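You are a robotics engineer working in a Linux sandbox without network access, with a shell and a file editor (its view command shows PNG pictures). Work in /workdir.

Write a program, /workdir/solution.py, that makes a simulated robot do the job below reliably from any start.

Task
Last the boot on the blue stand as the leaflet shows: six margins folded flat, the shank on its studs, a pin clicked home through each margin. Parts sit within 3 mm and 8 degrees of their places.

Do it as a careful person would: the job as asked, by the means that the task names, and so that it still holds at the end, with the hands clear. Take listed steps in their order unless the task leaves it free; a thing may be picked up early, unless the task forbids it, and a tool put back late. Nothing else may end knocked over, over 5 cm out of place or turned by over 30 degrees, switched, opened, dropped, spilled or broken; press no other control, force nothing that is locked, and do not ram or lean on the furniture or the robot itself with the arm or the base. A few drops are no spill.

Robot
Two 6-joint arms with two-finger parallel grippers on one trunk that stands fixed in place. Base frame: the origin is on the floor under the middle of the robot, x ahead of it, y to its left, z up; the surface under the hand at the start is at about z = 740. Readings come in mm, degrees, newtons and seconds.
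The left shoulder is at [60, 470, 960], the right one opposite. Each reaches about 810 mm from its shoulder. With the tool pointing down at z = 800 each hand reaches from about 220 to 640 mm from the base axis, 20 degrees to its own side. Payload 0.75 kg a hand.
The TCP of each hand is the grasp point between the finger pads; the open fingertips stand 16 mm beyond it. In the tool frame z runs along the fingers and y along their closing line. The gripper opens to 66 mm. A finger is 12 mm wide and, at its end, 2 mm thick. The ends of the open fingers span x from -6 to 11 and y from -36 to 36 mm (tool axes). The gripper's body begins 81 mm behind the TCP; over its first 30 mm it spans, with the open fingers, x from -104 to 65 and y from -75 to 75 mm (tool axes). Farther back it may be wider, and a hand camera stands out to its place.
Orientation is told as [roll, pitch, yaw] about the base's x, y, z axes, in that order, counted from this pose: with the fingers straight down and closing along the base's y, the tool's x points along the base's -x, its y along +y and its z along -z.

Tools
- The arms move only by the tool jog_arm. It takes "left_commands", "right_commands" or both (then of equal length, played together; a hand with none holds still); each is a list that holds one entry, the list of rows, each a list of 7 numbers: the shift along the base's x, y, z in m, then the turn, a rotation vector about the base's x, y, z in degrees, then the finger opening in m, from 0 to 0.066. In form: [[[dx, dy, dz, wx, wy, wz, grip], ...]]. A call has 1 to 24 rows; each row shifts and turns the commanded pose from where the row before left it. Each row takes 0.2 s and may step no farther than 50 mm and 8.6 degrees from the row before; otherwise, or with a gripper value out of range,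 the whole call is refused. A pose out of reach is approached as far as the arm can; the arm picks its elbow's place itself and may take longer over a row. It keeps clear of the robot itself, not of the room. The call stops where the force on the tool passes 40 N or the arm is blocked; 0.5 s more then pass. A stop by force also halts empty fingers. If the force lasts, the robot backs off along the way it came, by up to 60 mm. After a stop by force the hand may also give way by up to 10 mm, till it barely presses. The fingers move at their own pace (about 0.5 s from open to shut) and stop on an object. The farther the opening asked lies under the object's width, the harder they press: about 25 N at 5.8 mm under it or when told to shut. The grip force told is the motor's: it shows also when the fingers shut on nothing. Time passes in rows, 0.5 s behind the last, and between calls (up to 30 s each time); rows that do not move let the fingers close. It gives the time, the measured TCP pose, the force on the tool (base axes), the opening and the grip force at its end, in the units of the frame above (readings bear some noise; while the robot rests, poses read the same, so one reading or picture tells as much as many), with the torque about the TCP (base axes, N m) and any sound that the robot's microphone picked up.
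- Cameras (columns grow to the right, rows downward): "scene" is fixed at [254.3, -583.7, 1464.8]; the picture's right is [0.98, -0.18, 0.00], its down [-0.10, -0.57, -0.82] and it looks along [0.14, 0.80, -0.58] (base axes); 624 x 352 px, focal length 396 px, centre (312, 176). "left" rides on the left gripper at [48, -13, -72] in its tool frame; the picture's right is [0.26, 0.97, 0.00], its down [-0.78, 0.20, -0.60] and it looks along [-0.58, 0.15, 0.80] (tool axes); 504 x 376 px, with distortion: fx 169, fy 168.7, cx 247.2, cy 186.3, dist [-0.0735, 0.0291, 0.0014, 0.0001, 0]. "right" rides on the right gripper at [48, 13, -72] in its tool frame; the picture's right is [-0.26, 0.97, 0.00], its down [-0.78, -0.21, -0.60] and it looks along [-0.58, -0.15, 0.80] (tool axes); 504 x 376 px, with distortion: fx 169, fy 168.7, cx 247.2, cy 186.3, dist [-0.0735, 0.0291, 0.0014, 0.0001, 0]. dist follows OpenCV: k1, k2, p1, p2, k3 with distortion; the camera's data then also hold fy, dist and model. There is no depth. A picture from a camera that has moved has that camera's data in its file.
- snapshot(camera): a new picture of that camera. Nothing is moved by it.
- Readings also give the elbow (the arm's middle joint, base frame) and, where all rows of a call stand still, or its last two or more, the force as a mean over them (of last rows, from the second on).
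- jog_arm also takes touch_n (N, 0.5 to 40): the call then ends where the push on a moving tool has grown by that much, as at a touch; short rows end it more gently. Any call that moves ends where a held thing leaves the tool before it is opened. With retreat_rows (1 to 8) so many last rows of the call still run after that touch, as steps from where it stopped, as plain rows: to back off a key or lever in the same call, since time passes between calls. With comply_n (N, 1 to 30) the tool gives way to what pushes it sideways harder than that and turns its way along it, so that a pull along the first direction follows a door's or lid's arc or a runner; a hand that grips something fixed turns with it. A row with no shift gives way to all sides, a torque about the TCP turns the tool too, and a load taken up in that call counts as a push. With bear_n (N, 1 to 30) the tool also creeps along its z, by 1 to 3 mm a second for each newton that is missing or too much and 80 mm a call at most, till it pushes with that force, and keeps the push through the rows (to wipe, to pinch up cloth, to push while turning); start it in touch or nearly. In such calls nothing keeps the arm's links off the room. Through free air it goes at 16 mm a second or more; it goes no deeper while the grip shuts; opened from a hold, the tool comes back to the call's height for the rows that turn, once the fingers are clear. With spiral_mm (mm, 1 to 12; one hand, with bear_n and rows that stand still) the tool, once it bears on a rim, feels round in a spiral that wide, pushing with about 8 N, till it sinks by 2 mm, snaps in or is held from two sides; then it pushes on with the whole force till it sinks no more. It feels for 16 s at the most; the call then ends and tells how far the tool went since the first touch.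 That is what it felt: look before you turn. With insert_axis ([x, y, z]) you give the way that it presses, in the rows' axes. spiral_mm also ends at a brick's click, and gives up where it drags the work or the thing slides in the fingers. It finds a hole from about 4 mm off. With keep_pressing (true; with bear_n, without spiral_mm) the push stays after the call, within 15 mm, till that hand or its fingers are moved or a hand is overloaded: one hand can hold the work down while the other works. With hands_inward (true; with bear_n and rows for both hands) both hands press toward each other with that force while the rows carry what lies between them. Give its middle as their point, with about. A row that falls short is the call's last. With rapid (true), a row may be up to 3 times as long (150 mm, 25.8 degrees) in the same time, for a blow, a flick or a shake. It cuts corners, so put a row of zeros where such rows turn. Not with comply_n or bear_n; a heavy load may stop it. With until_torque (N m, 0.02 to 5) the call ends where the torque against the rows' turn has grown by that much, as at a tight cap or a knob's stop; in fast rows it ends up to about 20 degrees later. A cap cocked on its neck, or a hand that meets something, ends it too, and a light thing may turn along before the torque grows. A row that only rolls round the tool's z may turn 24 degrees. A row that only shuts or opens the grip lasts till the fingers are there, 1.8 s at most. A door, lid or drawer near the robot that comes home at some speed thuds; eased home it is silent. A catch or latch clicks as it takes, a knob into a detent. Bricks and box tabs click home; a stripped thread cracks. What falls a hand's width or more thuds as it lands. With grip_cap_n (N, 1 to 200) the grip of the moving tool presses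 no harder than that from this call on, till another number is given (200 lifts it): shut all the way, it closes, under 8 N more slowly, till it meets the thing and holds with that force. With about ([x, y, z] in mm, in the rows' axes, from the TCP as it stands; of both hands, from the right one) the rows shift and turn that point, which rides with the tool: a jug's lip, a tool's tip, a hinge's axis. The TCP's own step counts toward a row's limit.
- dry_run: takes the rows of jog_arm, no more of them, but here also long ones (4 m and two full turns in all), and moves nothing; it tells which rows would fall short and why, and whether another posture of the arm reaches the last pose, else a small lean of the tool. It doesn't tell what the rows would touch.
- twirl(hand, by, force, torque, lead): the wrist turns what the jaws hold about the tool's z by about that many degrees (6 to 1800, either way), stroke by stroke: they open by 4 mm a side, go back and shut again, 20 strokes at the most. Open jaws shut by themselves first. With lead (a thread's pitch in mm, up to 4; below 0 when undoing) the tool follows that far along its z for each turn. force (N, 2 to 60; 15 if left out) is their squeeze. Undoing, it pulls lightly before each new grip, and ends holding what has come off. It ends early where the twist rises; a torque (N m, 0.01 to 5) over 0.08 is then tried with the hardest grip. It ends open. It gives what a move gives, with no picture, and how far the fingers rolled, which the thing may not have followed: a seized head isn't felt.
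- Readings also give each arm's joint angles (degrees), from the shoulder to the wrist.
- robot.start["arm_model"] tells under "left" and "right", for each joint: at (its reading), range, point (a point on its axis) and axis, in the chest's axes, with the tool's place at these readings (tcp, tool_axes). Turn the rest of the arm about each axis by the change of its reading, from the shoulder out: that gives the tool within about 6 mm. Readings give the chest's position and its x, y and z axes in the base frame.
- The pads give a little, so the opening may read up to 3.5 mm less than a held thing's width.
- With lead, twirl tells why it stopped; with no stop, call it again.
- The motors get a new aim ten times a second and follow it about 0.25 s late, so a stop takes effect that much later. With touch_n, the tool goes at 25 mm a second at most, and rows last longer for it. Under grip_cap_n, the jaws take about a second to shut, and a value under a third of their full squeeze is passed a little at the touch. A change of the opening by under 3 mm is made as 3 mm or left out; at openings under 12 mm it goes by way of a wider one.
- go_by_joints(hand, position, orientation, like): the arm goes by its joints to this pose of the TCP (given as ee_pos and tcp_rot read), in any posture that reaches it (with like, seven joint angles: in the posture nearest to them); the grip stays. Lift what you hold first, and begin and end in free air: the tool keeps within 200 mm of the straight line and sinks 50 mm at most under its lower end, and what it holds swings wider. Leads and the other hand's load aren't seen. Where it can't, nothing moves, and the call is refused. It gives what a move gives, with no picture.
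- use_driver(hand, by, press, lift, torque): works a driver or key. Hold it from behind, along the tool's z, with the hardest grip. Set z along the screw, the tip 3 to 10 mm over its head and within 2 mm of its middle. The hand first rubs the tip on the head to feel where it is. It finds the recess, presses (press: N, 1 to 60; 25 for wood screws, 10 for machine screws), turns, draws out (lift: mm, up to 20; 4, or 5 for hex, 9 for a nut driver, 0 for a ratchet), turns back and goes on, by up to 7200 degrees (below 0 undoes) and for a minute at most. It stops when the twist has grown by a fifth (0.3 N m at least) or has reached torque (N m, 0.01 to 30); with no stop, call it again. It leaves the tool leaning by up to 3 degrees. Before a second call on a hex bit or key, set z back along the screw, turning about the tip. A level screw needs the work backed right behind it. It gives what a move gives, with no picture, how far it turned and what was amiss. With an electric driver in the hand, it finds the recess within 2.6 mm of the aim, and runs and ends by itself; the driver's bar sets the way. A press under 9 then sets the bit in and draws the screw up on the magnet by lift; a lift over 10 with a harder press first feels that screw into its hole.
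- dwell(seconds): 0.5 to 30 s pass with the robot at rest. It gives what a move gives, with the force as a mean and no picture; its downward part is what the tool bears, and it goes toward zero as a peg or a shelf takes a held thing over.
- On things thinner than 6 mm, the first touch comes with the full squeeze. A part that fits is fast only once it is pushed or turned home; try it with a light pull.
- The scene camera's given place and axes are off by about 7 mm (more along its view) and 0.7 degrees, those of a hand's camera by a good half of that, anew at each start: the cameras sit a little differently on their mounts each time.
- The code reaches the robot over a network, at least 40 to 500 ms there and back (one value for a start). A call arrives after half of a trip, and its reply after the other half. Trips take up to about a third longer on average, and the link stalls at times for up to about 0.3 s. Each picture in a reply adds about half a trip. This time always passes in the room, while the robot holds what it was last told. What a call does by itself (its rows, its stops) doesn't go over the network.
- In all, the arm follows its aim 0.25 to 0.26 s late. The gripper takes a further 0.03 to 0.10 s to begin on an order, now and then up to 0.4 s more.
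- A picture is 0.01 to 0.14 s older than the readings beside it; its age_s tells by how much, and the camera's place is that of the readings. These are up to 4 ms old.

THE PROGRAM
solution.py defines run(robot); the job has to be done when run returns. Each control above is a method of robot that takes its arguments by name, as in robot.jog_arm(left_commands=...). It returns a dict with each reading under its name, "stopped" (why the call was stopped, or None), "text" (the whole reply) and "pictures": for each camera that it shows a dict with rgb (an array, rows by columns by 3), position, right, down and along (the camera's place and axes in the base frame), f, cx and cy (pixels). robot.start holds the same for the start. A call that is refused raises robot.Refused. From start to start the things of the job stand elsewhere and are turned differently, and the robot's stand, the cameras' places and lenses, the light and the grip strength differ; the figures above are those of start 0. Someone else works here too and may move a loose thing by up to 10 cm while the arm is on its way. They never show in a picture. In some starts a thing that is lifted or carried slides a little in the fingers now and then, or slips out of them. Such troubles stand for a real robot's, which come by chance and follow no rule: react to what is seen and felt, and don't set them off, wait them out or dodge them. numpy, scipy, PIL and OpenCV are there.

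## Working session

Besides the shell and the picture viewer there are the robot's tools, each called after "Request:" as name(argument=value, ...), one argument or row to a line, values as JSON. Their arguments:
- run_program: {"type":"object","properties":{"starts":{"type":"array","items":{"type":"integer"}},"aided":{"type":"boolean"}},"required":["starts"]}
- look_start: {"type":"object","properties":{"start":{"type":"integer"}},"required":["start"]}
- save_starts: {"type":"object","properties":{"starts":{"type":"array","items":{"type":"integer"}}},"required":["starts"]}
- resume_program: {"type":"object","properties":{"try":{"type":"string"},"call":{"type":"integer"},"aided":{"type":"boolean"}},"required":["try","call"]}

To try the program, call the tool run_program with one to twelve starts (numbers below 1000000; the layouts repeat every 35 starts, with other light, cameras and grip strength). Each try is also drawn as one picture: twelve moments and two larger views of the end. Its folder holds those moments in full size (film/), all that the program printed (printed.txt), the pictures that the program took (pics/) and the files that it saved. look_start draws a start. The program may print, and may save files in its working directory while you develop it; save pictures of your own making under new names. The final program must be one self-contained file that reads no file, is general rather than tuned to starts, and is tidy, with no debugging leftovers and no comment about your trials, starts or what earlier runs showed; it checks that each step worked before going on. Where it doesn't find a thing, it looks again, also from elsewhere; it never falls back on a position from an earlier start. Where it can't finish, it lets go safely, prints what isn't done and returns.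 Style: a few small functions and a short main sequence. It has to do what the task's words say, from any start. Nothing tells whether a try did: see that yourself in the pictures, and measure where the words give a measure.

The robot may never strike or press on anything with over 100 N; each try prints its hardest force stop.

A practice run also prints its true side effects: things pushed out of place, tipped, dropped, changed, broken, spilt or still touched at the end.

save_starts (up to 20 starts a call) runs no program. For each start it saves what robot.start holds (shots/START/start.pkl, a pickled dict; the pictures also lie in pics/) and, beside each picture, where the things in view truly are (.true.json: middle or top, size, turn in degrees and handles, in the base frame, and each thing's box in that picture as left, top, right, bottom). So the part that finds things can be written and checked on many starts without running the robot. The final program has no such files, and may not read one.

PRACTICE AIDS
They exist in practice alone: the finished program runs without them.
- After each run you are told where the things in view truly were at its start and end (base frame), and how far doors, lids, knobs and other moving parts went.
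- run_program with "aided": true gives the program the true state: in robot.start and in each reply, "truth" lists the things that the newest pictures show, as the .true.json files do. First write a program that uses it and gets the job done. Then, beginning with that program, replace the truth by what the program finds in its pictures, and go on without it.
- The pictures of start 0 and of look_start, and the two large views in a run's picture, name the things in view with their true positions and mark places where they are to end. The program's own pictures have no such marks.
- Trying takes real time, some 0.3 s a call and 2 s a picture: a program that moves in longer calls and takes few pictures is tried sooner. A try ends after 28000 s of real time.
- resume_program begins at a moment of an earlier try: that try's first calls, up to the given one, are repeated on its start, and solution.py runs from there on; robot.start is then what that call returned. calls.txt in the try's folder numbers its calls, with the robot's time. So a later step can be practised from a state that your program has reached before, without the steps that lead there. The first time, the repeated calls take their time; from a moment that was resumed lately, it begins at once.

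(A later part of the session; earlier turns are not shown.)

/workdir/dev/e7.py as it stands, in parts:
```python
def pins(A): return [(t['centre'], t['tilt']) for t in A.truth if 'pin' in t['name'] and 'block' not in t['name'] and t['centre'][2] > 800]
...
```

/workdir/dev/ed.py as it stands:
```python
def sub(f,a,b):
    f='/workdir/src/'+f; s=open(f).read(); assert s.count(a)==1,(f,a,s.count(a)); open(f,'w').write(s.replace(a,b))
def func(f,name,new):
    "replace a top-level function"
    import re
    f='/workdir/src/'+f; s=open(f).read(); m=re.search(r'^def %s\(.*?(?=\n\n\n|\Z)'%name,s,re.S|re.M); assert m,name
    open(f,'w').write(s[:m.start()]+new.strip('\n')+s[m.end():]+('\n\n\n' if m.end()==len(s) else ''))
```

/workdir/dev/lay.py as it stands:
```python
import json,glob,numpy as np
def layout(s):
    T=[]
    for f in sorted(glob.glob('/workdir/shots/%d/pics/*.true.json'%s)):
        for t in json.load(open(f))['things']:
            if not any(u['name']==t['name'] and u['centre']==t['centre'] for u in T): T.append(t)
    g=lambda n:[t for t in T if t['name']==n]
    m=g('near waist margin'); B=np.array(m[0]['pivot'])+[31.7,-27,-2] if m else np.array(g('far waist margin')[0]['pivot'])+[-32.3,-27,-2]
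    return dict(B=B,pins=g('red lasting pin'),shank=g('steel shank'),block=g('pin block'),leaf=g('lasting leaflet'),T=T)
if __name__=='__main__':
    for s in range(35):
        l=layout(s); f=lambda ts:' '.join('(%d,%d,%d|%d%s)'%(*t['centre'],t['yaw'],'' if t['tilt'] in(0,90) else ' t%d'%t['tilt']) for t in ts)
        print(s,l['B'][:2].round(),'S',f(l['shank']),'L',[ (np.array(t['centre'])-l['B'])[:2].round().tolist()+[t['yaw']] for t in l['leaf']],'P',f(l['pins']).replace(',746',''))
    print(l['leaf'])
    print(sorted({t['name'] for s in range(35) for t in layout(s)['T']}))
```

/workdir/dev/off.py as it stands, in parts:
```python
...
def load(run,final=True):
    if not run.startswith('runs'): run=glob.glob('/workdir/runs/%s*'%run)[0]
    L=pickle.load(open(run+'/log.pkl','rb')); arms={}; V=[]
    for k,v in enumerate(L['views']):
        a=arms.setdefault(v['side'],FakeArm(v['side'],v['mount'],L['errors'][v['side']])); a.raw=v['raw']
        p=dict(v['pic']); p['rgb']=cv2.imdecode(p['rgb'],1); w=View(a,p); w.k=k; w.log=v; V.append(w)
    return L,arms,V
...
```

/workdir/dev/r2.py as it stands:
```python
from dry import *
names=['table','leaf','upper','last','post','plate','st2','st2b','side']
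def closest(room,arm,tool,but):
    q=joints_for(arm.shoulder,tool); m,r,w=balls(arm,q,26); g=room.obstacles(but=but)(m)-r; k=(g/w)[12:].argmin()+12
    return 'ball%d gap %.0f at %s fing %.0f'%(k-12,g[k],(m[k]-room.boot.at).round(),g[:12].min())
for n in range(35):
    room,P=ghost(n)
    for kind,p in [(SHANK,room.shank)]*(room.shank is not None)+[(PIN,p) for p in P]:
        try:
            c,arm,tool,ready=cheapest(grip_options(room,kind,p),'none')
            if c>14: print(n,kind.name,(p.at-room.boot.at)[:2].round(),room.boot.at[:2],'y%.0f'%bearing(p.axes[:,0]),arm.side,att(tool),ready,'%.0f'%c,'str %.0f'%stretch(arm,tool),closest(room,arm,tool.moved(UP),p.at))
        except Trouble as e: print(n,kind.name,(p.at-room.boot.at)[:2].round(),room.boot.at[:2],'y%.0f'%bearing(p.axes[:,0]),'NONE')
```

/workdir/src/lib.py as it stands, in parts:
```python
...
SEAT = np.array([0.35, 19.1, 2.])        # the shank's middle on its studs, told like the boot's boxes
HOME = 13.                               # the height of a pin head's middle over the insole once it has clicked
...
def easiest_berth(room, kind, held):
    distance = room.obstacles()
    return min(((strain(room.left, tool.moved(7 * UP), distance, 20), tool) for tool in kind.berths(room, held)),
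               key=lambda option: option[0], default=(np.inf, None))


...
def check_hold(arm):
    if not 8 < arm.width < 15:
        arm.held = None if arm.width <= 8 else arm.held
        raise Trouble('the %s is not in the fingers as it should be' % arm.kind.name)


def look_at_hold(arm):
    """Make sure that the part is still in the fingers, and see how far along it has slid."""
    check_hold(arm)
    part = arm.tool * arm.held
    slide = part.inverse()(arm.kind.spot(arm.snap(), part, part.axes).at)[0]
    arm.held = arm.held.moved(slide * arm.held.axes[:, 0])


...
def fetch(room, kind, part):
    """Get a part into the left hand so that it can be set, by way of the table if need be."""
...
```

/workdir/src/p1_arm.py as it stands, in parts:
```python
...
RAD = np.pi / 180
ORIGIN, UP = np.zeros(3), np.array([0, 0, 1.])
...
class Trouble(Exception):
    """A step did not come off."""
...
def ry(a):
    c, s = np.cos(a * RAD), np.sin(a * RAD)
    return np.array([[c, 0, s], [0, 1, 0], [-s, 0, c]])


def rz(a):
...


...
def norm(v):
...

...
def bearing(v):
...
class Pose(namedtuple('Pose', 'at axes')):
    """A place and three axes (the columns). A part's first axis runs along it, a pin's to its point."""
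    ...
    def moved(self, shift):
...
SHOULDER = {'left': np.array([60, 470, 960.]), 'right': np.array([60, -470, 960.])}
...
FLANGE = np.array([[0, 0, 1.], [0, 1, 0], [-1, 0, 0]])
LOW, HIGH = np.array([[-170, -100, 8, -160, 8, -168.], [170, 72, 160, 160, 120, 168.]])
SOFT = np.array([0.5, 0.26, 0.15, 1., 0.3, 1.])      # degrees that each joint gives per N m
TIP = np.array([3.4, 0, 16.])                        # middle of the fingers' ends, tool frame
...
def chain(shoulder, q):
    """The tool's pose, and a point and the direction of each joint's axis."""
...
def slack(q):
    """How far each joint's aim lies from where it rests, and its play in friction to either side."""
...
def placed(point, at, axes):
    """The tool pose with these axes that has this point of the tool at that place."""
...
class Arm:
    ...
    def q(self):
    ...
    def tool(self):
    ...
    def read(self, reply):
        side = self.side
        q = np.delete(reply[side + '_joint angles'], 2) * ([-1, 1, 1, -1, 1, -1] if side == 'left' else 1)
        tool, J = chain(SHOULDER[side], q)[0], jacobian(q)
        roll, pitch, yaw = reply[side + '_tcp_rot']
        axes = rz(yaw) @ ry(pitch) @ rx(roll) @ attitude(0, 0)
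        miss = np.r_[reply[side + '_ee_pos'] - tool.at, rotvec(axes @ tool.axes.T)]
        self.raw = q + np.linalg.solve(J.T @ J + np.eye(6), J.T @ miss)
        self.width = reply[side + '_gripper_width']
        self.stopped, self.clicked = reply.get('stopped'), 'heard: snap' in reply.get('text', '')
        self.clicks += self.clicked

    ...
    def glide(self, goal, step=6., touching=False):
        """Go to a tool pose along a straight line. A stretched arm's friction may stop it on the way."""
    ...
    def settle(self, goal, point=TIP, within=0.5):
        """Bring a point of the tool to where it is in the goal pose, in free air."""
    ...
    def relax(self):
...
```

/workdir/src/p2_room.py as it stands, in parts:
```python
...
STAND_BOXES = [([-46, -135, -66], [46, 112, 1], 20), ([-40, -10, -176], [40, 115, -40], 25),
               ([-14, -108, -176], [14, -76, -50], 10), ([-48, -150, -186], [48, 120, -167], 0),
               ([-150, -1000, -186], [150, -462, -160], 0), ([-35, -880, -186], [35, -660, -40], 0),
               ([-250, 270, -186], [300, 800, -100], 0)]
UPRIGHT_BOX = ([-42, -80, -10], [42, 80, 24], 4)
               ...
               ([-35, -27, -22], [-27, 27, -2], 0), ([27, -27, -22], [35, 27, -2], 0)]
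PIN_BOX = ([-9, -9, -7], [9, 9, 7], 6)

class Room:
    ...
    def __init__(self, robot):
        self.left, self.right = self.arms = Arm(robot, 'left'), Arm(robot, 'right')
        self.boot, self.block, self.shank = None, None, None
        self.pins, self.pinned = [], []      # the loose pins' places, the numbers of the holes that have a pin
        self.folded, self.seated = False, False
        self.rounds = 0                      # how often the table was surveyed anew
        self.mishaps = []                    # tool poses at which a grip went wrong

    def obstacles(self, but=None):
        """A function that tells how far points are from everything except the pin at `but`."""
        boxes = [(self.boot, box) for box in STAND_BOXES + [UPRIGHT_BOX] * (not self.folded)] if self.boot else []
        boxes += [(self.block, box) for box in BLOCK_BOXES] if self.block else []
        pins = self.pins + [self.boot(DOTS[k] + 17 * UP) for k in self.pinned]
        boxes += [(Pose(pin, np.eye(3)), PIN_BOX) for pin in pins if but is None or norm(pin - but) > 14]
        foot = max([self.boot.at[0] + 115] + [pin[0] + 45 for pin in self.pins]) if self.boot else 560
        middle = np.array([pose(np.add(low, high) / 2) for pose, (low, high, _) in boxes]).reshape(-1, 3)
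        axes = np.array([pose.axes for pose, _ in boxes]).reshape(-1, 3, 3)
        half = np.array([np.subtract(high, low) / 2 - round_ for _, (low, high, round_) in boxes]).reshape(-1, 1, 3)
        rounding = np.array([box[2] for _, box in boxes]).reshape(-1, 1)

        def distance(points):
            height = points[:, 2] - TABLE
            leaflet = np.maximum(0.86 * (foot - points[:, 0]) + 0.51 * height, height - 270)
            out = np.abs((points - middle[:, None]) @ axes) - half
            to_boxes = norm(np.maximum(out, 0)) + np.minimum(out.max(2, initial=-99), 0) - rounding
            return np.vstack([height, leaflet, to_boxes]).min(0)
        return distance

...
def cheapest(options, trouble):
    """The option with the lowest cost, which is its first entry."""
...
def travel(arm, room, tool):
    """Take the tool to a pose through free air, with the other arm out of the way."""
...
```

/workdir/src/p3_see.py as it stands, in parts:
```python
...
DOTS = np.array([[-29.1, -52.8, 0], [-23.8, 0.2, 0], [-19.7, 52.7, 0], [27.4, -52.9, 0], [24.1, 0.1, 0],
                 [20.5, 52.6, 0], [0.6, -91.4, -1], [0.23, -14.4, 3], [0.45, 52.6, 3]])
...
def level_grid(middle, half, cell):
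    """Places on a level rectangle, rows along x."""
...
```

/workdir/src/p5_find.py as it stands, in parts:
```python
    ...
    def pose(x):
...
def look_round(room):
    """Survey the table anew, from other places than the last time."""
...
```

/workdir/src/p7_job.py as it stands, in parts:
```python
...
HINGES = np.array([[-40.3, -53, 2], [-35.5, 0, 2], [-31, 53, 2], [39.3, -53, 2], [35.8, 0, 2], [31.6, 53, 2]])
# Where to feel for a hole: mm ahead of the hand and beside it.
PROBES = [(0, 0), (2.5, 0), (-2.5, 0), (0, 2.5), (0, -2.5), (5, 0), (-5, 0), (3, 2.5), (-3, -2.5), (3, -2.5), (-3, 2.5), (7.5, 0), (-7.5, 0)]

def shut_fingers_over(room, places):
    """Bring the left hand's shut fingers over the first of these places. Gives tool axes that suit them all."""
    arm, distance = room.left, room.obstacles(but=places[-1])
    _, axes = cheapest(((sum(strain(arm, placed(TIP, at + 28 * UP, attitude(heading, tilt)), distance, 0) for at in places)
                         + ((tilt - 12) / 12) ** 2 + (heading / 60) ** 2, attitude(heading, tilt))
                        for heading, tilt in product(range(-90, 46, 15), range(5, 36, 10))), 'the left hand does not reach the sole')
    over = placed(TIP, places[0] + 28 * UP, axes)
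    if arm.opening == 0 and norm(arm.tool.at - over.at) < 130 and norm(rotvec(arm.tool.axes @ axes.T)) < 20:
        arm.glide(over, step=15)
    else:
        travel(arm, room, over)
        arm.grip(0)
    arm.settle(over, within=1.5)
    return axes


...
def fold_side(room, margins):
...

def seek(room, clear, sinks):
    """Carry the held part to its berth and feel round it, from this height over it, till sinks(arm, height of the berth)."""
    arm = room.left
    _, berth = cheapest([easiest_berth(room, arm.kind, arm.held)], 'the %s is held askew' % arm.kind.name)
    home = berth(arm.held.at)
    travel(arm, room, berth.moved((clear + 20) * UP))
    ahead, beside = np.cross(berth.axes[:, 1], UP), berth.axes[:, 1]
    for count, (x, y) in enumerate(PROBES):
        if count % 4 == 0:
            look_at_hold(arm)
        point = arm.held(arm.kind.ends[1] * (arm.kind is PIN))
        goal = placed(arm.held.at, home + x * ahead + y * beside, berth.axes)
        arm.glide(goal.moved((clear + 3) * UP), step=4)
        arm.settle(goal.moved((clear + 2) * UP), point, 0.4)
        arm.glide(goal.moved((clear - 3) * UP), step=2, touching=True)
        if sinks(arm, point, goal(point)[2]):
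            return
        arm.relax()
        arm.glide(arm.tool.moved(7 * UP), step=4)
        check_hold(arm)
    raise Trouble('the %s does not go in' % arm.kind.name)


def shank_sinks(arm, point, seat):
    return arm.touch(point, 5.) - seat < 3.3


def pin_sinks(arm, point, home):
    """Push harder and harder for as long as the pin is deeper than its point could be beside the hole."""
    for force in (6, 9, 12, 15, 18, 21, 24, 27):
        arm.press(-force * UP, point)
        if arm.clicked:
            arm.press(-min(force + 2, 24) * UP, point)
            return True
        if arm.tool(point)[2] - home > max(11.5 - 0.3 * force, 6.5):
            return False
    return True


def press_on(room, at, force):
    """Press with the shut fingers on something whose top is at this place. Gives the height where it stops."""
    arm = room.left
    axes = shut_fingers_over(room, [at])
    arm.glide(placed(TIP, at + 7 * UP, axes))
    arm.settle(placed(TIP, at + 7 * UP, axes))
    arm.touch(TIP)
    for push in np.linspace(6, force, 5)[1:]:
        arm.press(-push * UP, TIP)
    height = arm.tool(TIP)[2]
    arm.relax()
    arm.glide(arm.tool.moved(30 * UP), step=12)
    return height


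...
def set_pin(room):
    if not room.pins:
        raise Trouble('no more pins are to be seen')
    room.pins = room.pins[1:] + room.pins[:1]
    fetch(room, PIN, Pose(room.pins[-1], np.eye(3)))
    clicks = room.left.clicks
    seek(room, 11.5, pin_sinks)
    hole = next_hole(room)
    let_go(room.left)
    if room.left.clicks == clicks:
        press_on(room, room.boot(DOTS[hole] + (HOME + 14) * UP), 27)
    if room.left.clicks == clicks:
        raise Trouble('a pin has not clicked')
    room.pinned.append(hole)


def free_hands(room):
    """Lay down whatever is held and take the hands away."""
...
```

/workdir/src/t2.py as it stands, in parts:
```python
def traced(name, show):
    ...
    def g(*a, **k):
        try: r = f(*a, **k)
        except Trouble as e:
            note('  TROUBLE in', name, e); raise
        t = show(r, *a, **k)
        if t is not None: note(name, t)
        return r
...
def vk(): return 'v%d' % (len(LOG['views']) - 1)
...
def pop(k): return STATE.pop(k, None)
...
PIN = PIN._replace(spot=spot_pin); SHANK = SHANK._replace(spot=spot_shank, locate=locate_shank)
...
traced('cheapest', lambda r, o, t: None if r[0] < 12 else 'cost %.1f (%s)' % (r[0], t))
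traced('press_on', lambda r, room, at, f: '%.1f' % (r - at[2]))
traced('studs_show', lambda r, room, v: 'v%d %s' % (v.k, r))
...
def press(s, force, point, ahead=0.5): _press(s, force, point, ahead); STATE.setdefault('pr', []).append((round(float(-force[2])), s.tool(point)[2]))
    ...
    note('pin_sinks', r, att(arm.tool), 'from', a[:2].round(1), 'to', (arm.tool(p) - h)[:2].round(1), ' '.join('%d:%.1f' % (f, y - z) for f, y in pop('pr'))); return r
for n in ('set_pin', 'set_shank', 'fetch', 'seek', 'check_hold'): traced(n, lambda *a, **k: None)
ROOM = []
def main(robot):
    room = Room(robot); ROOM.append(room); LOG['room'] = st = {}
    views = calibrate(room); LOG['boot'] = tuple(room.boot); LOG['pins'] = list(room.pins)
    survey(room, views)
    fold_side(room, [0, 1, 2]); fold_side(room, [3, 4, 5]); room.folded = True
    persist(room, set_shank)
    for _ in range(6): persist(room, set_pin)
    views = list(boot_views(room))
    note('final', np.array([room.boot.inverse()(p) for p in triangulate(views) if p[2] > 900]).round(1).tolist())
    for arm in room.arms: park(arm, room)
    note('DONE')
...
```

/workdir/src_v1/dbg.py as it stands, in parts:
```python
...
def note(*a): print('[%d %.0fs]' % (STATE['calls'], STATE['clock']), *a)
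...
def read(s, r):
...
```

View /workdir/v/a.png

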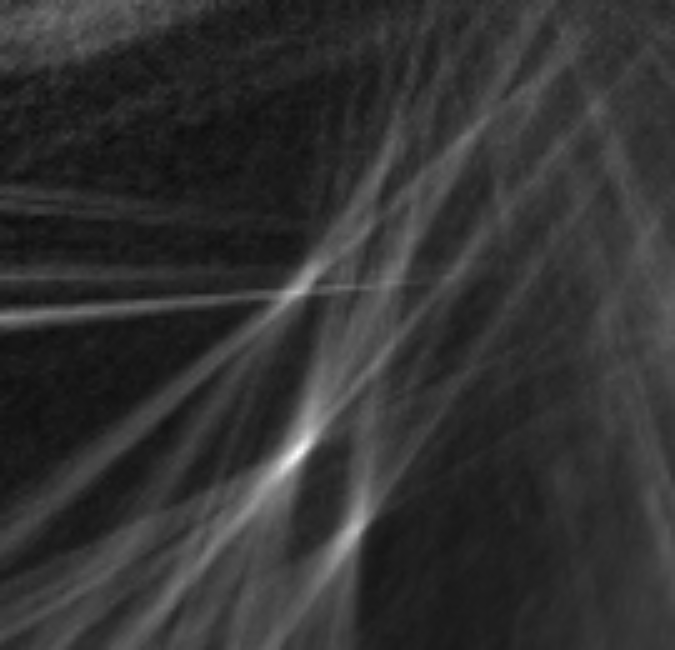

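```bash
cd /workdir/dev && python - <<'E'
from ed import *
sub('p2_room.py',"PIN_BOX =","""# The robot's own platform, its mast and the feet of its arms, in the base frame.
BODY_BOXES = [([-400, -700, 765], [186, 700, 842], 0), ([-200, -70, 800], [70, 70, 1600], 20),
              ([-30, 380, 700], [150, 560, 1030], 80), ([-30, -560, 700], [150, -380, 1030], 80)]
PIN_BOX =""")
sub('p2_room.py',"""        boxes = [(self.boot, box) for box in STAND_BOXES + [UPRIGHT_BOX] * (not self.folded)] if self.boot else []
""","""        boxes = [(Pose(ORIGIN, np.eye(3)), box) for box in BODY_BOXES]
        boxes += [(self.boot, box) for box in STAND_BOXES + [UPRIGHT_BOX] * (not self.folded)] if self.boot else []
""")
sub('p2_room.py',"""for pose, (low, high, _) in boxes]).reshape(-1, 3)
        axes = np.array([pose.axes for pose, _ in boxes]).reshape(-1, 3, 3)
        half = np.array([np.subtract(high, low) / 2 - round_ for _, (low, high, round_) in boxes]).reshape(-1, 1, 3)
        rounding = np.array([box[2] for _, box in boxes]).reshape(-1, 1)""","""for pose, (low, high, _) in boxes])
        axes = np.array([pose.axes for pose, _ in boxes])
        half = np.array([[np.subtract(high, low) / 2 - rounding] for _, (low, high, rounding) in boxes])
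        rounding = np.array([box[2:] for _, box in boxes])""")
sub('p2_room.py',"out.max(2, initial=-99)","out.max(2)")
sub('p1_arm.py',"[170, 72, 160, 160, 120, 168.]","[170, 72, 150, 160, 120, 168.]")
sub('p1_arm.py',"""        self.stopped, self.clicked = reply.get('stopped'), 'heard: snap' in reply.get('text', '')""",
"""        text = reply.get('text', '')
        self.stopped, self.clicked = reply.get('stopped') or 'out of reach' in text, 'heard: snap' in text""")
E
cd .. && ./mk.sh src/t2.py; cd dev; cat > m1.py <<'E'
from off import *
L,arms,V=load(sys.argv[1]); a,b=int(sys.argv[2]),int(sys.argv[3]); B=Pose(*L['boot']); hole=B(DOTS[int(sys.argv[4])])
pt=np.array([float(x) for x in sys.argv[5].split(',')]); pt=np.array([pt[0],0,pt[1]])+22*ry(-35)[:,0]
for m in L['moves']:
    if a<=m['call']<=b:
        t=chain(SHOULDER[m['side']]+m['error'][12:],m['raw']+m['error'][:6])[0]; q=m['raw']; sag,play=slack(q)
        print(m['call'],(t(pt)-hole).round(1),q.round(2),'lead/play',((m['aim']-q-sag)/play).round(1),m['way'].astype(int),m['force'].round())
E
python m1.py 017_start56 582 629 0 3.6,12.3
```

```text
583 [ 0.6 -0.2  6.4] [ -3.17   5.72 122.17 -67.27  67.35 120.81] lead/play [-0.3  1.3  0.8 -0.4  0.3  2.8] [-1  1  1 -1 -1  1] [1. 2. 7.]
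584 [-0.3 -0.3  3.6] [ -3.23   6.03 122.37 -67.32  67.22 121.17] lead/play [-1.6  0.7  0.9  2.1 -1.7 -1.2] [-1  1  1  1 -1  1] [2. 1. 6.]
585 [-1.1  0.4  3.3] [ -3.02   6.15 122.4  -67.32  67.58 121.16] lead/play [ 0.4  0.8  0.9 -2.   0.2  0.4] [ 1  1  1 -1  1  1] [-4. -2.  4.]
586 [1.1 0.2 4.9] [ -2.96   6.2  122.08 -67.51  67.62 121.1 ] lead/play [ 0.3  0.7 -0.4 -2.2  0.6  0.8] [ 1  1 -1 -1  1  1] [-11.  -0.   1.]
587 [1.5 0.6 5.2] [ -2.95   6.22 121.86 -67.21  67.71 121.06] lead/play [-1.7  0.7 -0.3 -0.   1.1  1.1] [-1  1 -1  1  1  1] [-9. -1. -1.]
588 [ 1.1 -0.2  5.2] [ -3.09   6.23 121.84 -67.2   67.73 121.08] lead/play [-1.4  0.7 -0.8  2.   1.3  0.9] [-1  1 -1  1  1  1] [-2.  1.  3.]
589 [ 0.2 -1.1  5.1] [ -3.28   6.2  121.84 -67.08  67.76 121.06] lead/play [ 0.   0.7 -0.7  1.6  1.3  1. ] [-1  1 -1  1  1  1] [0. 1. 0.]
590 [-1.5 -1.3 -0.2] [ -3.29   6.6  122.67 -67.78  67.13 121.61] lead/play [ 2.2  1.2  0.6 -0.2 -0.9  5.5] [ 1  1  1 -1 -1  1] [1. 1. 8.]
591 [-1.4 -1.2 -0.3] [ -3.07   6.58 123.1  -68.55  67.05 121.89] lead/play [-1.7  1.7  0.6  8.  -1.5 -0.5] [-1  1  1 -1 -1  1] [ 4.  7. 15.]
592 [-1.5 -1.2 -0.2] [ -3.01   6.55 123.23 -68.79  67.04 121.81] lead/play [-0.5  2.   1.5  7.3 -2.2  2.4] [-1  1  1 -1 -1  1] [ 7.  2. 17.]
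593 [-1.5 -1.2 -0.3] [ -2.95   6.6  123.3  -68.98  67.07 121.69] lead/play [-0.4 -0.1 -0.2  1.1 -0.1  0.9] [-1  1  1 -1 -1  1] [ 3.  6. -0.]
594 [-2.3 -1.   4.9] [ -2.99   5.86 122.93 -68.3   67.51 119.98] lead/play [-0.1 -1.2 -1.2  0.3  1.5  1.7] [-1 -1 -1  1  1 -1] [-0. -0. -9.]
595 [ 0.  -3.6  6.2] [ -3.71   5.89 122.05 -67.49  67.21 120.79] lead/play [ 0.1  1.2 -1.1  1.8 -0.4  1.6] [-1  1 -1  1 -1  1] [-12.   3.   2.]
596 [ 0.3 -3.9  4.7] [ -3.77   6.21 121.93 -67.42  67.22 121.07] lead/play [-0.2  0.7 -0.8  2.4 -2.  -1. ] [-1  1 -1  1 -1  1] [-12.   2.   1.]
597 [ 0.3 -3.6  4.4] [ -3.76   6.23 121.9  -67.3   67.2  121.07] lead/play [ 2.2  0.9 -0.7  1.4  1.7  0.4] [ 1  1 -1  1  1  1] [-6. -0.  2.]
598 [ 0.8 -2.7  4.2] [ -3.62   6.26 121.87 -67.22  67.24 121.09] lead/play [ 1.1  0.9 -0.6  1.1  1.7  0.2] [ 1  1 -1  1  1  1] [-2. -2. -1.]
599 [-1.3 -2.2  4.5] [ -3.53   6.27 121.79 -66.81  67.84 120.9 ] lead/play [ 0.4  0.8 -0.4 -1.4 -0.6  1.7] [ 1  1 -1  1  1  1] [-12.  -1.  -1.]
600 [ 1.6 -3.1  5.5] [ -3.68   6.25 121.55 -67.07  67.37 120.91] lead/play [-0.7  0.9 -0.7 -0.2 -0.2  1.1] [-1  1 -1 -1 -1  1] [-11.   3.   0.]
601 [-0.6 -2.8  3.8] [ -3.71   6.28 121.81 -66.87  67.42 120.91] lead/play [-0.4  0.8  0.6  1.6  1.5  1.1] [-1  1  1  1  1  1] [ 3. -1.  4.]
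602 [-0.7 -3.4  2.2] [ -3.6    6.34 122.56 -68.03  66.99 121.98] lead/play [ 1.   1.5  0.7  0.1 -1.6  1.2] [ 1  1  1 -1 -1  1] [ 1.  2. 10.]
603 [-0.5 -3.5  2.2] [ -3.46   6.33 122.85 -68.61  66.93 122.38] lead/play [-1.   1.7  0.9  7.  -1.6 -1.3] [-1  1  1 -1 -1  1] [-1.  2. 12.]
604 [-0.5 -3.7  2.2] [ -3.48   6.36 122.82 -68.62  66.94 122.18] lead/play [ 0.1 -0.   0.1  0.  -0.   1.6] [-1  1  1 -1 -1  1] [-3. -1. -4.]
605 [-0.6 -3.5 10.1] [ -3.47   5.34 122.28 -67.93  67.57 120.76] lead/play [ 0.  -0.8 -0.9  0.3  0.7 -0.5] [-1 -1 -1  1  1 -1] [  1.  -1. -10.]
606 [-1.7  1.   6.7] [ -2.83   5.71 122.35 -67.22  68.11 121.32] lead/play [2.  1.3 0.5 2.2 0.4 0.2] [1 1 1 1 1 1] [ 1. -1.  6.]
607 [-1.3  3.   4.4] [ -2.76   5.71 122.45 -66.71  67.63 121.2 ] lead/play [ 0.8  1.2  0.2 -1.2 -1.6  1.7] [ 1  1  1  1 -1  1] [-3.  0.  5.]
608 [-0.   2.9  3.4] [ -2.75   5.89 122.51 -67.07  67.32 121.39] lead/play [-2.1  0.8  0.1 -0.3 -1.2 -0.3] [-1  1  1 -1 -1  1] [3. 2. 6.]
609 [0.4 1.2 3.3] [ -2.95   5.92 122.63 -67.54  67.04 121.5 ] lead/play [ 0.2  0.9 -0.2  0.3  3.  -0.2] [-1  1  1 -1  1  1] [-1. -1.  4.]
610 [-0.3  1.6  3.6] [ -2.78   6.   122.62 -67.58  67.44 121.51] lead/play [ 2.2  0.8 -0.1 -0.3  1.5 -0.3] [ 1  1  1 -1  1  1] [-4. -2.  3.]
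611 [-0.3  2.1  3.7] [ -2.64   6.   122.68 -67.68  67.52 121.41] lead/play [ 1.7  0.8 -0.3 -1.2  1.7  0.5] [ 1  1  1 -1  1  1] [-4. -1.  2.]
612 [0.1 3.1 3.8] [ -2.42   6.03 122.68 -67.7   67.64 121.4 ] lead/play [ 0.3  0.8 -0.3 -1.8  1.2  0.5] [ 1  1  1 -1  1  1] [-3. -3.  2.]
613 [-1.   2.4  0. ] [ -2.56   6.73 122.56 -67.52  67.84 121.86] lead/play [-2.1  1.   0.9 -0.5 -2.6  4.8] [-1  1  1 -1 -1  1] [-3. -0.  7.]
614 [-1.3  2.2 -0.1] [ -2.44   6.76 122.83 -68.    67.87 122.29] lead/play [-0.9  1.6  1.   6.3 -2.  -1.6] [-1  1  1 -1 -1  1] [ 4. -1. 11.]
615 [-1.2  2.3 -0.1] [ -2.29   6.75 123.1  -68.5   67.84 122.69] lead/play [-1.1  2.   1.2  8.8 -2.1 -1.3] [-1  1  1 -1 -1  1] [ 6. -1. 15.]
616 [-1.9  2.5  0.7] [ -2.07   6.81 123.12 -68.68  68.34 122.8 ] lead/play [-1.7 -0.1 -0.1  1.1 -2.1 -0.9] [-1  1  1 -1 -1  1] [ 2. -3. -2.]
617 [-3.8  2.8  6.4] [ -1.99   6.19 122.67 -67.98  69.37 121.39] lead/play [-2.3 -1.3 -1.  -0.1 -0.9 -0.4] [-1 -1 -1  1  1 -1] [  0.  -1. -10.]
618 [3.1 0.2 6.5] [ -2.93   6.21 121.7  -67.47  67.66 120.9 ] lead/play [-2.3  1.2 -1.4  1.3 -0.6 -1. ] [-1  1 -1 -1 -1 -1] [-10.   3.   2.]
619 [2.3 0.3 3.9] [ -3.09   6.36 121.82 -67.19  67.34 120.78] lead/play [-1.5  1.   0.9  0.8 -0.9 -0.1] [-1  1  1  1 -1 -1] [3. 2. 5.]
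620 [ 2.2 -0.2  3.6] [ -3.13   6.44 121.85 -67.32  67.34 120.77] lead/play [-0.8  0.9  0.8 -1.1 -1.  -0. ] [-1  1  1 -1 -1 -1] [-0. -1.  5.]
621 [ 1.7 -0.9  3.9] [ -3.16   6.5  121.86 -67.5   67.51 120.78] lead/play [ 2.   0.8  0.8 -1.1  1.  -0.1] [ 1  1  1 -1  1 -1] [ 2. -2.  4.]
622 [ 2.  -1.4  4.4] [ -3.16   6.49 121.88 -67.74  67.5  120.76] lead/play [ 2.4  0.8  0.7 -0.4  1.3  0.1] [ 1  1  1 -1  1 -1] [ 3. -0.  4.]
623 [ 2.6 -0.   4.3] [ -2.9    6.52 121.91 -67.78  67.56 120.78] lead/play [ 0.6  0.8  0.7 -0.6  1.  -0.1] [ 1  1  1 -1  1 -1] [ 3. -3.  3.]
624 [ 0.5 -0.1 -0.1] [ -3.07   6.95 122.09 -67.4   67.55 121.88] lead/play [-1.2  1.2  0.6 -1.9 -2.2  2.2] [-1  1  1 -1 -1  1] [-1.  3.  8.]
625 [ 0.1  0.2 -2.5] [ -3.05   7.2  122.28 -67.5   67.35 122.09] lead/play [-0.1  1.4  1.1  4.1 -1.   0.1] [-1  1  1 -1 -1  1] [ 1. -1.  9.]
626 [ 0.4  0.1 -4.6] [ -2.99   7.54 122.44 -67.85  67.23 122.58] lead/play [-0.5  1.6  1.5  7.9 -1.7 -2.1] [-1  1  1 -1 -1  1] [-1. -0. 12.]
627 [ 0.3  0.3 -5.4] [ -2.9    7.6  122.65 -68.1   67.16 123.28] lead/play [-0.7  2.2  1.6  9.6 -2.3 -3.6] [-1  1  1 -1 -1  1] [ 4.  0. 17.]
628 [ 0.4  0.1 -9.4] [ -2.94   8.22 122.74 -68.31  66.94 123.78] lead/play [ 0.3  1.9  2.1 11.7 -2.  -2.2] [-1  1  1 -1 -1  1] [ 9. -1. 17.]
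629 [ 0.5  0.2 -9.3] [ -2.9    8.19 122.81 -68.44  66.93 123.89] lead/play [-0.3  2.8  2.3 12.6 -3.2  0.9] [-1  1  1 -1 -1  1] [-0. -3. 24.]
```

```bash
cd /workdir/dev && cat > m2.py <<'E'
from off import *
from dry import att
L,arms,V=load(sys.argv[1]); a,b=int(sys.argv[2]),int(sys.argv[3]); B=Pose(*L['boot']); hole=B(SEAT)
pt=np.array([float(x) for x in sys.argv[4].split(',')]); pt=np.array([pt[0],0,pt[1]])
for m in L['moves']:
    if a<=m['call']<=b:
        t=chain(SHOULDER[m['side']]+m['error'][12:],m['raw']+m['error'][:6])[0]; q=m['raw']; sag,play=slack(q)
        print(m['call'],(t(pt)-hole).round(1),'h%.1f r%.1f'%(bearing(np.cross(t.axes[:,1],UP)),np.arcsin(t.axes[2,1])/RAD),q.round(2),'lead',((m['aim']-q-sag)/play).round(1),m['way'].astype(int),m['force'].round())
E
python m2.py 017_start38 178 214 3.9,17.1
```

```text
178 [-0.7 -0.3 26.5] h-89.7 r-1.2 [-25.95  19.99  85.15 -22.8   66.28  71.46] lead [ 1.5  0.2  3.9 -2.3 -7.8  7.8] [ 1  1  1 -1 -1  1] [ 4. -2.  6.]
180 [-0.  -0.4  9.8] h-89.9 r-0.4 [-25.96  20.51  87.77 -23.52  62.64  73.49] lead [ 1.2  0.7  2.1 -1.5 -3.5  2.1] [ 1  1  1 -1 -1  1] [ 4. -2.  5.]
181 [-0.3  1.   6.4] h-90.0 r-0.7 [-25.85  20.82  87.87 -23.41  62.73  73.59] lead [ 0.2  0.8  1.   0.7 -1.8  0.5] [ 1  1  1  1 -1  1] [-5.  1.  1.]
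182 [ 0.6 -0.4  9.1] h-89.8 r-0.7 [-25.82  20.81  87.48 -23.74  62.94  73.47] lead [ 1.7  0.9 -0.7 -2.4  1.2  1.5] [ 1  1 -1 -1  1  1] [-16.   7.  -2.]
183 [ 0.6 -0.1 10.2] h-89.9 r-0.9 [-25.72  20.85  87.21 -23.81  63.38  73.49] lead [ 0.5  0.9 -0.3 -1.  -0.2  1. ] [ 1  1 -1 -1  1  1] [-16.   7.  -3.]
184 [-0.2  0.7  8.3] h-90.0 r-1.3 [-25.69  21.01  87.27 -23.73  63.56  73.48] lead [-1.7  1.   1.   1.  -0.1  1.1] [-1  1  1  1  1  1] [ 3. -1.  6.]
185 [-0.1  0.3  7.5] h-89.9 r-1.4 [-25.69  21.14  87.25 -23.85  63.51  73.48] lead [-1.2  0.9  1.  -1.  -1.1  1. ] [-1  1  1 -1 -1  1] [0. 1. 4.]
186 [ 0.9 -0.4  9.2] h-89.7 r-1.3 [-25.72  21.11  86.98 -23.85  63.56  73.18] lead [ 2.   0.9 -0.7 -3.1  1.6  3.4] [ 1  1 -1 -1  1  1] [-15.   7.  -3.]
187 [ 1.4 -0.8  5.7] h-89.7 r0.0 [-25.73  20.6   88.69 -24.44  61.17  74.45] lead [-2.5  1.   1.5  2.6 -1.2 -1.5] [-1  1  1 -1 -1  1] [12. -3. 12.]
188 [ 1.6 -0.8  5.5] h-89.5 r-0.0 [-25.63  20.61  88.78 -24.71  61.07  74.48] lead [-0.8  1.7  1.6  2.6 -1.1  1.4] [-1  1  1 -1 -1  1] [ 1.  1. 14.]
189 [ 1.5 -0.9  5.6] h-89.5 r-0.1 [-25.63  20.59  88.79 -24.75  61.07  74.49] lead [ 0.   0.  -0.   0.2  0.  -0.1] [-1  1  1 -1 -1  1] [-6.  3. -3.]
190 [ 1.9 -1.2 11.7] h-89.5 r-0.4 [-25.63  20.53  87.62 -24.41  62.53  73.69] lead [-0.  -1.3 -0.   0.6 -0.7  0.6] [-1 -1 -1  1  1 -1] [ -1.   0. -10.]
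191 [-0.2 -2.6 10. ] h-89.5 r0.3 [-26.19  20.06  88.58 -23.9   61.35  73.49] lead [-1.4 -0.7 -0.3  3.1  1.8 -2.4] [-1 -1  1  1 -1 -1] [18. -8.  0.]
192 [-0.7 -2.7  8.8] h-89.5 r0.3 [-26.25  20.03  88.87 -23.89  61.03  73.51] lead [-1.  -0.9  0.8  1.8 -1.3 -1.5] [-1 -1  1  1 -1 -1] [17. -7.  0.]
193 [-0.8 -2.6  8.8] h-89.5 r0.3 [-26.25  20.01  88.89 -23.89  61.04  73.51] lead [-1.  -0.8  0.9  1.3 -1.7 -1.2] [-1 -1  1  1 -1 -1] [10. -5. -1.]
194 [-0.8 -2.6  8.9] h-89.5 r0.4 [-26.25  19.99  88.9  -23.89  61.03  73.51] lead [-1.  -0.8  0.9  1.3 -1.8 -1. ] [-1 -1  1  1 -1 -1] [ 4. -2. -4.]
195 [-0.6 -1.5  8.4] h-89.5 r0.5 [-26.32  19.97  88.89 -23.31  61.03  73.28] lead [-0.4 -0.8  0.9 -1.9 -2.   0.7] [-1 -1  1  1 -1 -1] [ 5. -2. -4.]
196 [ 1.6 -3.5  9. ] h-89.2 r1.2 [-26.44  19.93  88.97 -23.52  60.14  73.28] lead [-0.8 -0.8  0.7 -0.2  1.6 -0.5] [-1 -1  1 -1 -1 -1] [14. -5. -0.]
197 [-1.7 -2.7  8.6] h-89.4 r0.5 [-26.46  19.85  89.09 -23.51  60.86  73.18] lead [-0.6 -1.   0.9 -0.8 -0.4  0.3] [-1 -1  1 -1  1 -1] [ 7. -3. -5.]
198 [ 1.4 -4.5  5.7] h-89.7 r0.3 [-26.41  20.83  88.17 -23.68  61.07  73.5 ] lead [ 2.3  1.  -0.1 -1.5 -0.8  3.2] [ 1  1 -1 -1 -1  1] [-15.   6.  -1.]
199 [ 2.9 -5.2  5.3] h-89.6 r0.6 [-26.35  20.93  88.18 -23.92  60.65  73.75] lead [-0.4  1.6  1.8  2.4  0.3 -0.3] [-1  1  1 -1 -1  1] [ 8. -2. 16.]
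200 [ 3.3 -5.5  5.4] h-89.5 r0.7 [-26.36  20.91  88.22 -23.99  60.45  73.71] lead [ 0.   0.  -0.1  0.4  0.8  0.3] [-1  1  1 -1 -1  1] [ 5. -2.  1.]
201 [ 4.2 -5.7 13. ] h-89.6 r0.9 [-26.4   20.55  87.24 -23.53  61.57  73.19] lead [ 0.3 -1.1 -0.5 -0.1  0.8 -1.4] [-1 -1 -1  1  1 -1] [-1.  1. -9.]
202 [ 0.   1.8 10. ] h-89.9 r0.0 [-25.72  20.08  88.44 -23.62  62.15  74.01] lead [ 1.6 -1.1  1.3 -1.3 -1.4  0.7] [ 1 -1  1 -1 -1  1] [17. -8.  1.]
203 [0.3 3.4 9. ] h-89.8 r0.1 [-25.6   20.03  88.69 -23.53  61.94  74.08] lead [ 0.2 -1.   0.9  1.1 -1.   0.3] [ 1 -1  1  1 -1  1] [13. -7. -2.]
204 [0.7 3.5 9.1] h-89.8 r0.2 [-25.58  19.99  88.73 -23.52  61.83  74.09] lead [-2.  -0.9  1.   1.  -1.1  0.3] [-1 -1  1  1 -1  1] [14. -6.  0.]
205 [0.  2.9 8.5] h-89.8 r0.2 [-25.69  19.99  88.84 -23.51  61.71  74.11] lead [-1.3 -0.9  0.9  1.  -0.9  0.2] [-1 -1  1  1 -1  1] [14. -6. -2.]
206 [-0.   2.9  8.6] h-89.8 r0.3 [-25.71  19.95  88.88 -23.47  61.67  74.08] lead [-0.9 -0.9  0.8  0.7 -0.7  0.3] [-1 -1  1  1 -1  1] [14. -5. -2.]
207 [-0.7  2.1  8.6] h-89.9 r0.2 [-25.83  19.93  88.91 -23.47  61.67  73.98] lead [ 0.  -0.9  0.7  0.7 -1.2  1.1] [-1 -1  1  1 -1  1] [10. -3. -3.]
208 [-0.8  2.   8.7] h-89.9 r0.2 [-25.85  19.92  88.91 -23.47  61.68  73.97] lead [ 1.6 -0.9  0.7  0.7 -1.4  1.1] [ 1 -1  1  1 -1  1] [ 8. -4. -2.]
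209 [-0.   1.4  4. ] h-89.5 r0.1 [-25.61  20.23  89.58 -24.45  60.64  74.6 ] lead [ 0.7  1.2  0.2  2.3  1.1 -0.1] [ 1  1  1 -1 -1  1] [ 2. -1.  5.]
210 [-0.1  1.5  0.3] h-89.5 r0.0 [-25.61  20.52  89.87 -24.54  60.23  74.88] lead [-0.   1.4  1.1  1.6  0.2 -0.5] [-1  1  1 -1 -1  1] [ 5. -2. 10.]
211 [ 0.4  1.1 -0.2] h-89.2 r0.1 [-25.55  20.47  90.15 -24.92  59.74  74.95] lead [-0.5  1.7  1.1  3.2  0.6  1.1] [-1  1  1 -1 -1  1] [10. -3. 16.]
212 [ 0.4  1.  -0.3] h-89.1 r0.2 [-25.46  20.38  90.4  -25.27  59.47  75.21] lead [-0.7  1.8  1.2  3.1 -0.3 -0.3] [-1  1  1 -1 -1  1] [ 9. -1. 16.]
213 [ 0.2  0.9 -0.1] h-89.2 r0.2 [-25.46  20.33  90.46 -25.34  59.44  75.37] lead [-0.   0.  -0.1  0.4  0.1 -1.3] [-1  1  1 -1 -1  1] [ 6. -3.  1.]
214 [ 1.5  0.4 -0.1] h-88.9 r0.5 [-25.49  20.34  90.48 -25.34  59.01  75.27] lead [ 0.2  0.  -0.2  0.4  1.9 -0.5] [-1  1  1 -1 -1  1] [ 4. -2. -3.]
```

```bash
cd /workdir/dev && python - <<'E'
from ed import *
s=open('/workdir/src/p7_job.py').read(); i=s.index('# Where to feel'); j=s.index('\n\ndef shut_fingers_over'); open('/workdir/src/p7_job.py','w').write(s[:i]+s[j:])
func('p7_job.py','seek','''
def seek(room, clear, sinks):
    """Carry the held part to its berth and set it down from this height, at the likeliest spot left, till it sinks."""
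    arm = room.left
    _, berth = cheapest([easiest_berth(room, arm.kind, arm.held)], 'the %s is held askew' % arm.kind.name)
    home, drift = berth(arm.held.at), np.zeros(3)
    spots = level_grid(ORIGIN, (10, 5), 0.5).reshape(-1, 3)
    odds = (1 + norm(spots / [3.5, 2, 1]) ** 2) ** -2.5
    spots = spots @ rz(bearing(berth.axes[:, 1]) - 90).T
    travel(arm, room, berth.moved((clear + 20) * UP))
    for count in range(20):
        if count % 4 == 0:
            look_at_hold(arm)
        point = arm.held(arm.kind.ends[1] * (arm.kind is PIN))
        hole = placed(arm.held.at, home, berth.axes)(point)
        spot = spots[((norm(spots[:, None] - spots) < 1.6) @ odds).argmax()]
        over = placed(point, hole + spot - drift + (clear + 2) * UP, berth.axes)
        arm.glide(over.moved(UP), step=4)
        arm.settle(over, point, 0.7)
        arm.glide(placed(point, over(point) - 5 * UP, arm.tool.axes), step=2, touching=True)
        if sinks(arm, point, hole[2]):
            return
        landed = (arm.tool(point) - hole) * [1, 1, 0]
        odds, drift = odds * (1 - 0.9 * np.exp(-(norm(spots - landed) / 1.8) ** 4)), drift + (landed - spot).clip(-2, 2) / 2
        arm.relax()
        arm.glide(arm.tool.moved(7 * UP), step=4)
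        check_hold(arm)
    raise Trouble('the %s does not go in' % arm.kind.name)
''')
func('p7_job.py','pin_sinks','''
def pin_sinks(arm, point, home):
    """Push harder and harder for as long as the pin is deeper than its point could be beside the hole."""
    for force in (6, 9, 12, 15, 18, 21, 24, 27):
        arm.press(-force * UP, point)
        if arm.clicked:
            arm.press(-min(force, 21) * UP, point)
            return True
        if arm.tool(point)[2] - home > (9.8 if force < 10 else 7):
            return False
    return True
''')
sub('p7_job.py','''    for push in np.linspace(6, force, 5)[1:]:
        arm.press(-push * UP, TIP)
    height = arm.tool(TIP)[2]
    arm.relax()
    arm.glide(arm.tool.moved(30 * UP), step=12)
    return height
''','''    for push in range(10, force + 1, 3):
        arm.press(-push * UP, TIP)
        if arm.clicked or arm.stopped:
            break
    arm.relax()
    arm.glide(arm.tool.moved(30 * UP), step=12)
''')
sub('p7_job.py','''"""Press with the shut fingers on something whose top is at this place. Gives the height where it stops."""''','''"""Press with the shut fingers on something whose top is at this place, till it clicks or bears that force."""''')
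sub('p7_job.py','''    room.pins = room.pins[1:] + room.pins[:1]
    fetch(room, PIN, Pose(room.pins[-1], np.eye(3)))''','''    at = min(room.pins, key=lambda pin: (sum(norm(pin - tried) < 15 for tried in room.tried), pin[0]))
    room.tried.append(at)
    fetch(room, PIN, Pose(at, np.eye(3)))''')
sub('p7_job.py',"(HOME + 14) * UP), 27)","(HOME + 14) * UP), 28)")
sub('p2_room.py',"        self.mishaps = []                    # tool poses at which a grip went wrong","        self.tried, self.mishaps = [], []    # places where a pin was gone for, tool poses at which a grip went wrong")
func('p7_job.py','persist','''
def persist(step, room, *details):
    """Do a step; when it goes wrong, free the hands, look round and begin it again."""
    for attempt in range(8):
        try:
            if attempt:
                free_hands(room)
                look_round(room)
            return step(room, *details)
        except Trouble:
            if attempt == 7:
                raise
''')
sub('t2.py',"""    fold_side(room, [0, 1, 2]); fold_side(room, [3, 4, 5]); room.folded = True
    persist(room, set_shank)
    for _ in range(6): persist(room, set_pin)""","""    fold_side(room, [0, 1, 2]); fold_side(room, [3, 4, 5]); room.folded = True
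    persist(set_shank, room)
    for _ in range(6): persist(set_pin, room)""")
sub('t2.py',"traced('press_on', lambda r, room, at, f: '%.1f' % (r - at[2]))","traced('press_on', lambda r, room, at, f: ' '.join('%d:%.1f' % (f, y - at[2]) for f, y in pop('pr') or []))")
sub('t2.py',"for n in ('set_pin', 'set_shank', 'fetch', 'seek', 'check_hold'): traced(n, lambda *a, **k: None)","for n in ('set_pin', 'set_shank', 'look_round', 'free_hands'): traced(n, lambda *a, **k: None)")
sub('dbg.py',"            note('  TROUBLE in', name, e); raise","            if not hasattr(e, 'told'): e.told = 1; note('  TROUBLE', vk(), '>'.join(x.name for x in traceback.extract_tb(e.__traceback__) if x.name != 'g'), e)\n            raise")
E
cd .. && ./mk.sh src/t2.py && cat > dev/sum.sh <<'E'
#!/bin/sh
# compact digest of a try
for r in "$@"; do echo "== $r"; grep '^\[' /workdir/runs/$r/printed.txt | grep 'TROUBLE\|TEXT\|cost\|_sinks\|final\|DONE\|END\|NOT\|press_on\|miss' | grep -v 'heard: snap' | sed 's/ (the readings are.*//; s/, approached as far as the arm can//' | cut -c1-170; done
E
chmod +x dev/sum.sh; cd dev; python r2.py | cut -c1-110
```

```text
0 pin [ 111. -153.] [462.7 274. ] y-91 left h77 t-35 True 19 str 589 ball10 gap 6 at [52.  6. 34.] fing 4
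1 pin [  95. -194.] [462.7 274. ] y72 left h-83 t25 False 25 str 575 ball4 gap 1 at [  40. -156.  -65.] fing 3
2 pin [ -51. -123.] [462.7 174. ] y-144 left h11 t45 False 17 str 495 ball0 gap 7 at [ -82. -129.  -20.] fing 
4 pin [ -48. -115.] [462.7 224. ] y-180 left h0 t45 False 22 str 420 ball0 gap 3 at [ -79. -115.  -20.] fing 0
7 shank [  30. -244.] [512.7 224. ] y-90 right h90 t30 False 26 str 594 ball4 gap 67 at [  80. -298.  -52.] fi
7 pin [  -3. -190.] [512.7 224. ] y152 left h-3 t45 False 30 str 527 ball6 gap 14 at [-105. -184. -125.] fing 
11 pin [ 125. -220.] [462.7 174. ] y105 right h80 t55 False 17 str 565 ball6 gap 10 at [ 106. -326. -145.] fin
12 pin [   7. -192.] [412.7 224. ] y110 right h110 t35 False 32 str 561 ball6 gap 25 at [  39. -279. -110.] fi
14 pin [  72. -152.] [412.7 224. ] y-85 right h70 t45 False 14 str 552 ball6 gap 17 at [  37. -248. -127.] fin
14 pin [ -38. -153.] [412.7 224. ] y-67 right h88 t45 False 15 str 503 ball6 gap 10 at [ -42. -255. -125.] fin
14 pin [ 122. -133.] [412.7 224. ] y-133 left h-108 t35 False 19 str 578 ball3 gap 7 at [189. -89. -74.] fing 
17 shank [  30. -244.] [512.7 224. ] y-90 right h90 t30 False 26 str 594 ball6 gap 66 at [  30. -332.  -85.] f
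17 pin [  76. -163.] [512.7 224. ] y-174 NONE
19 shank [  34. -229.] [512.7 224. ] y-83 NONE
19 pin [ 132. -157.] [512.7 224. ] y100 NONE
19 pin [  -8. -204.] [512.7 224. ] y15 left h3 t25 False 26 str 578 ball3 gap 6 at [ -56. -156.  -59.] fing -1
23 shank [  30. -244.] [512.7 224. ] y-90 right h90 t30 False 26 str 594 ball6 gap 60 at [  30. -332.  -85.] f
24 pin [  57. -249.] [462.7 174. ] y-30 right h-18 t35 False 14 str 555 ball3 gap 26 at [  14. -182.  -71.] fi
25 pin [ -19. -189.] [412.7 224. ] y15 right h40 t25 False 35 str 523 ball0 gap 10 at [  -3. -175.  -21.] fing
27 pin [ -26. -269.] [462.7 174. ] y1 right h1 t-15 False 36 str 575 ball3 gap 58 at [   6. -219.  -56.] fing 
27 pin [-82. -22.] [462.7 174. ] y-63 left h-63 t45 False 19 str 319 ball3 gap 7 at [-73.  71. -86.] fing 4
28 pin [ -10. -210.] [462.7 224. ] y-27 left h-2 t15 False 25 str 568 ball3 gap -0 at [ -34. -159.  -54.] fing
32 pin [ 105. -229.] [462.7 174. ] y121 right h96 t45 False 30 str 591 ball4 gap 9 at [ 163. -302.  -86.] fingTraceback (most recent call last):
  File "<stdin>", line 84, in <module>
  File "/workdir/dev/ed.py", line 2, in sub
    f='/workdir/src/'+f; s=open(f).read(); assert s.count(a)==1,(f,a,s.count(a)); open(f,'w').write(s.replace(a,b))
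                                                  ^^^^^^^^^^^^^
AssertionError: ('/workdir/src/dbg.py', "            note('  TROUBLE in', name, e); raise", 0)
```

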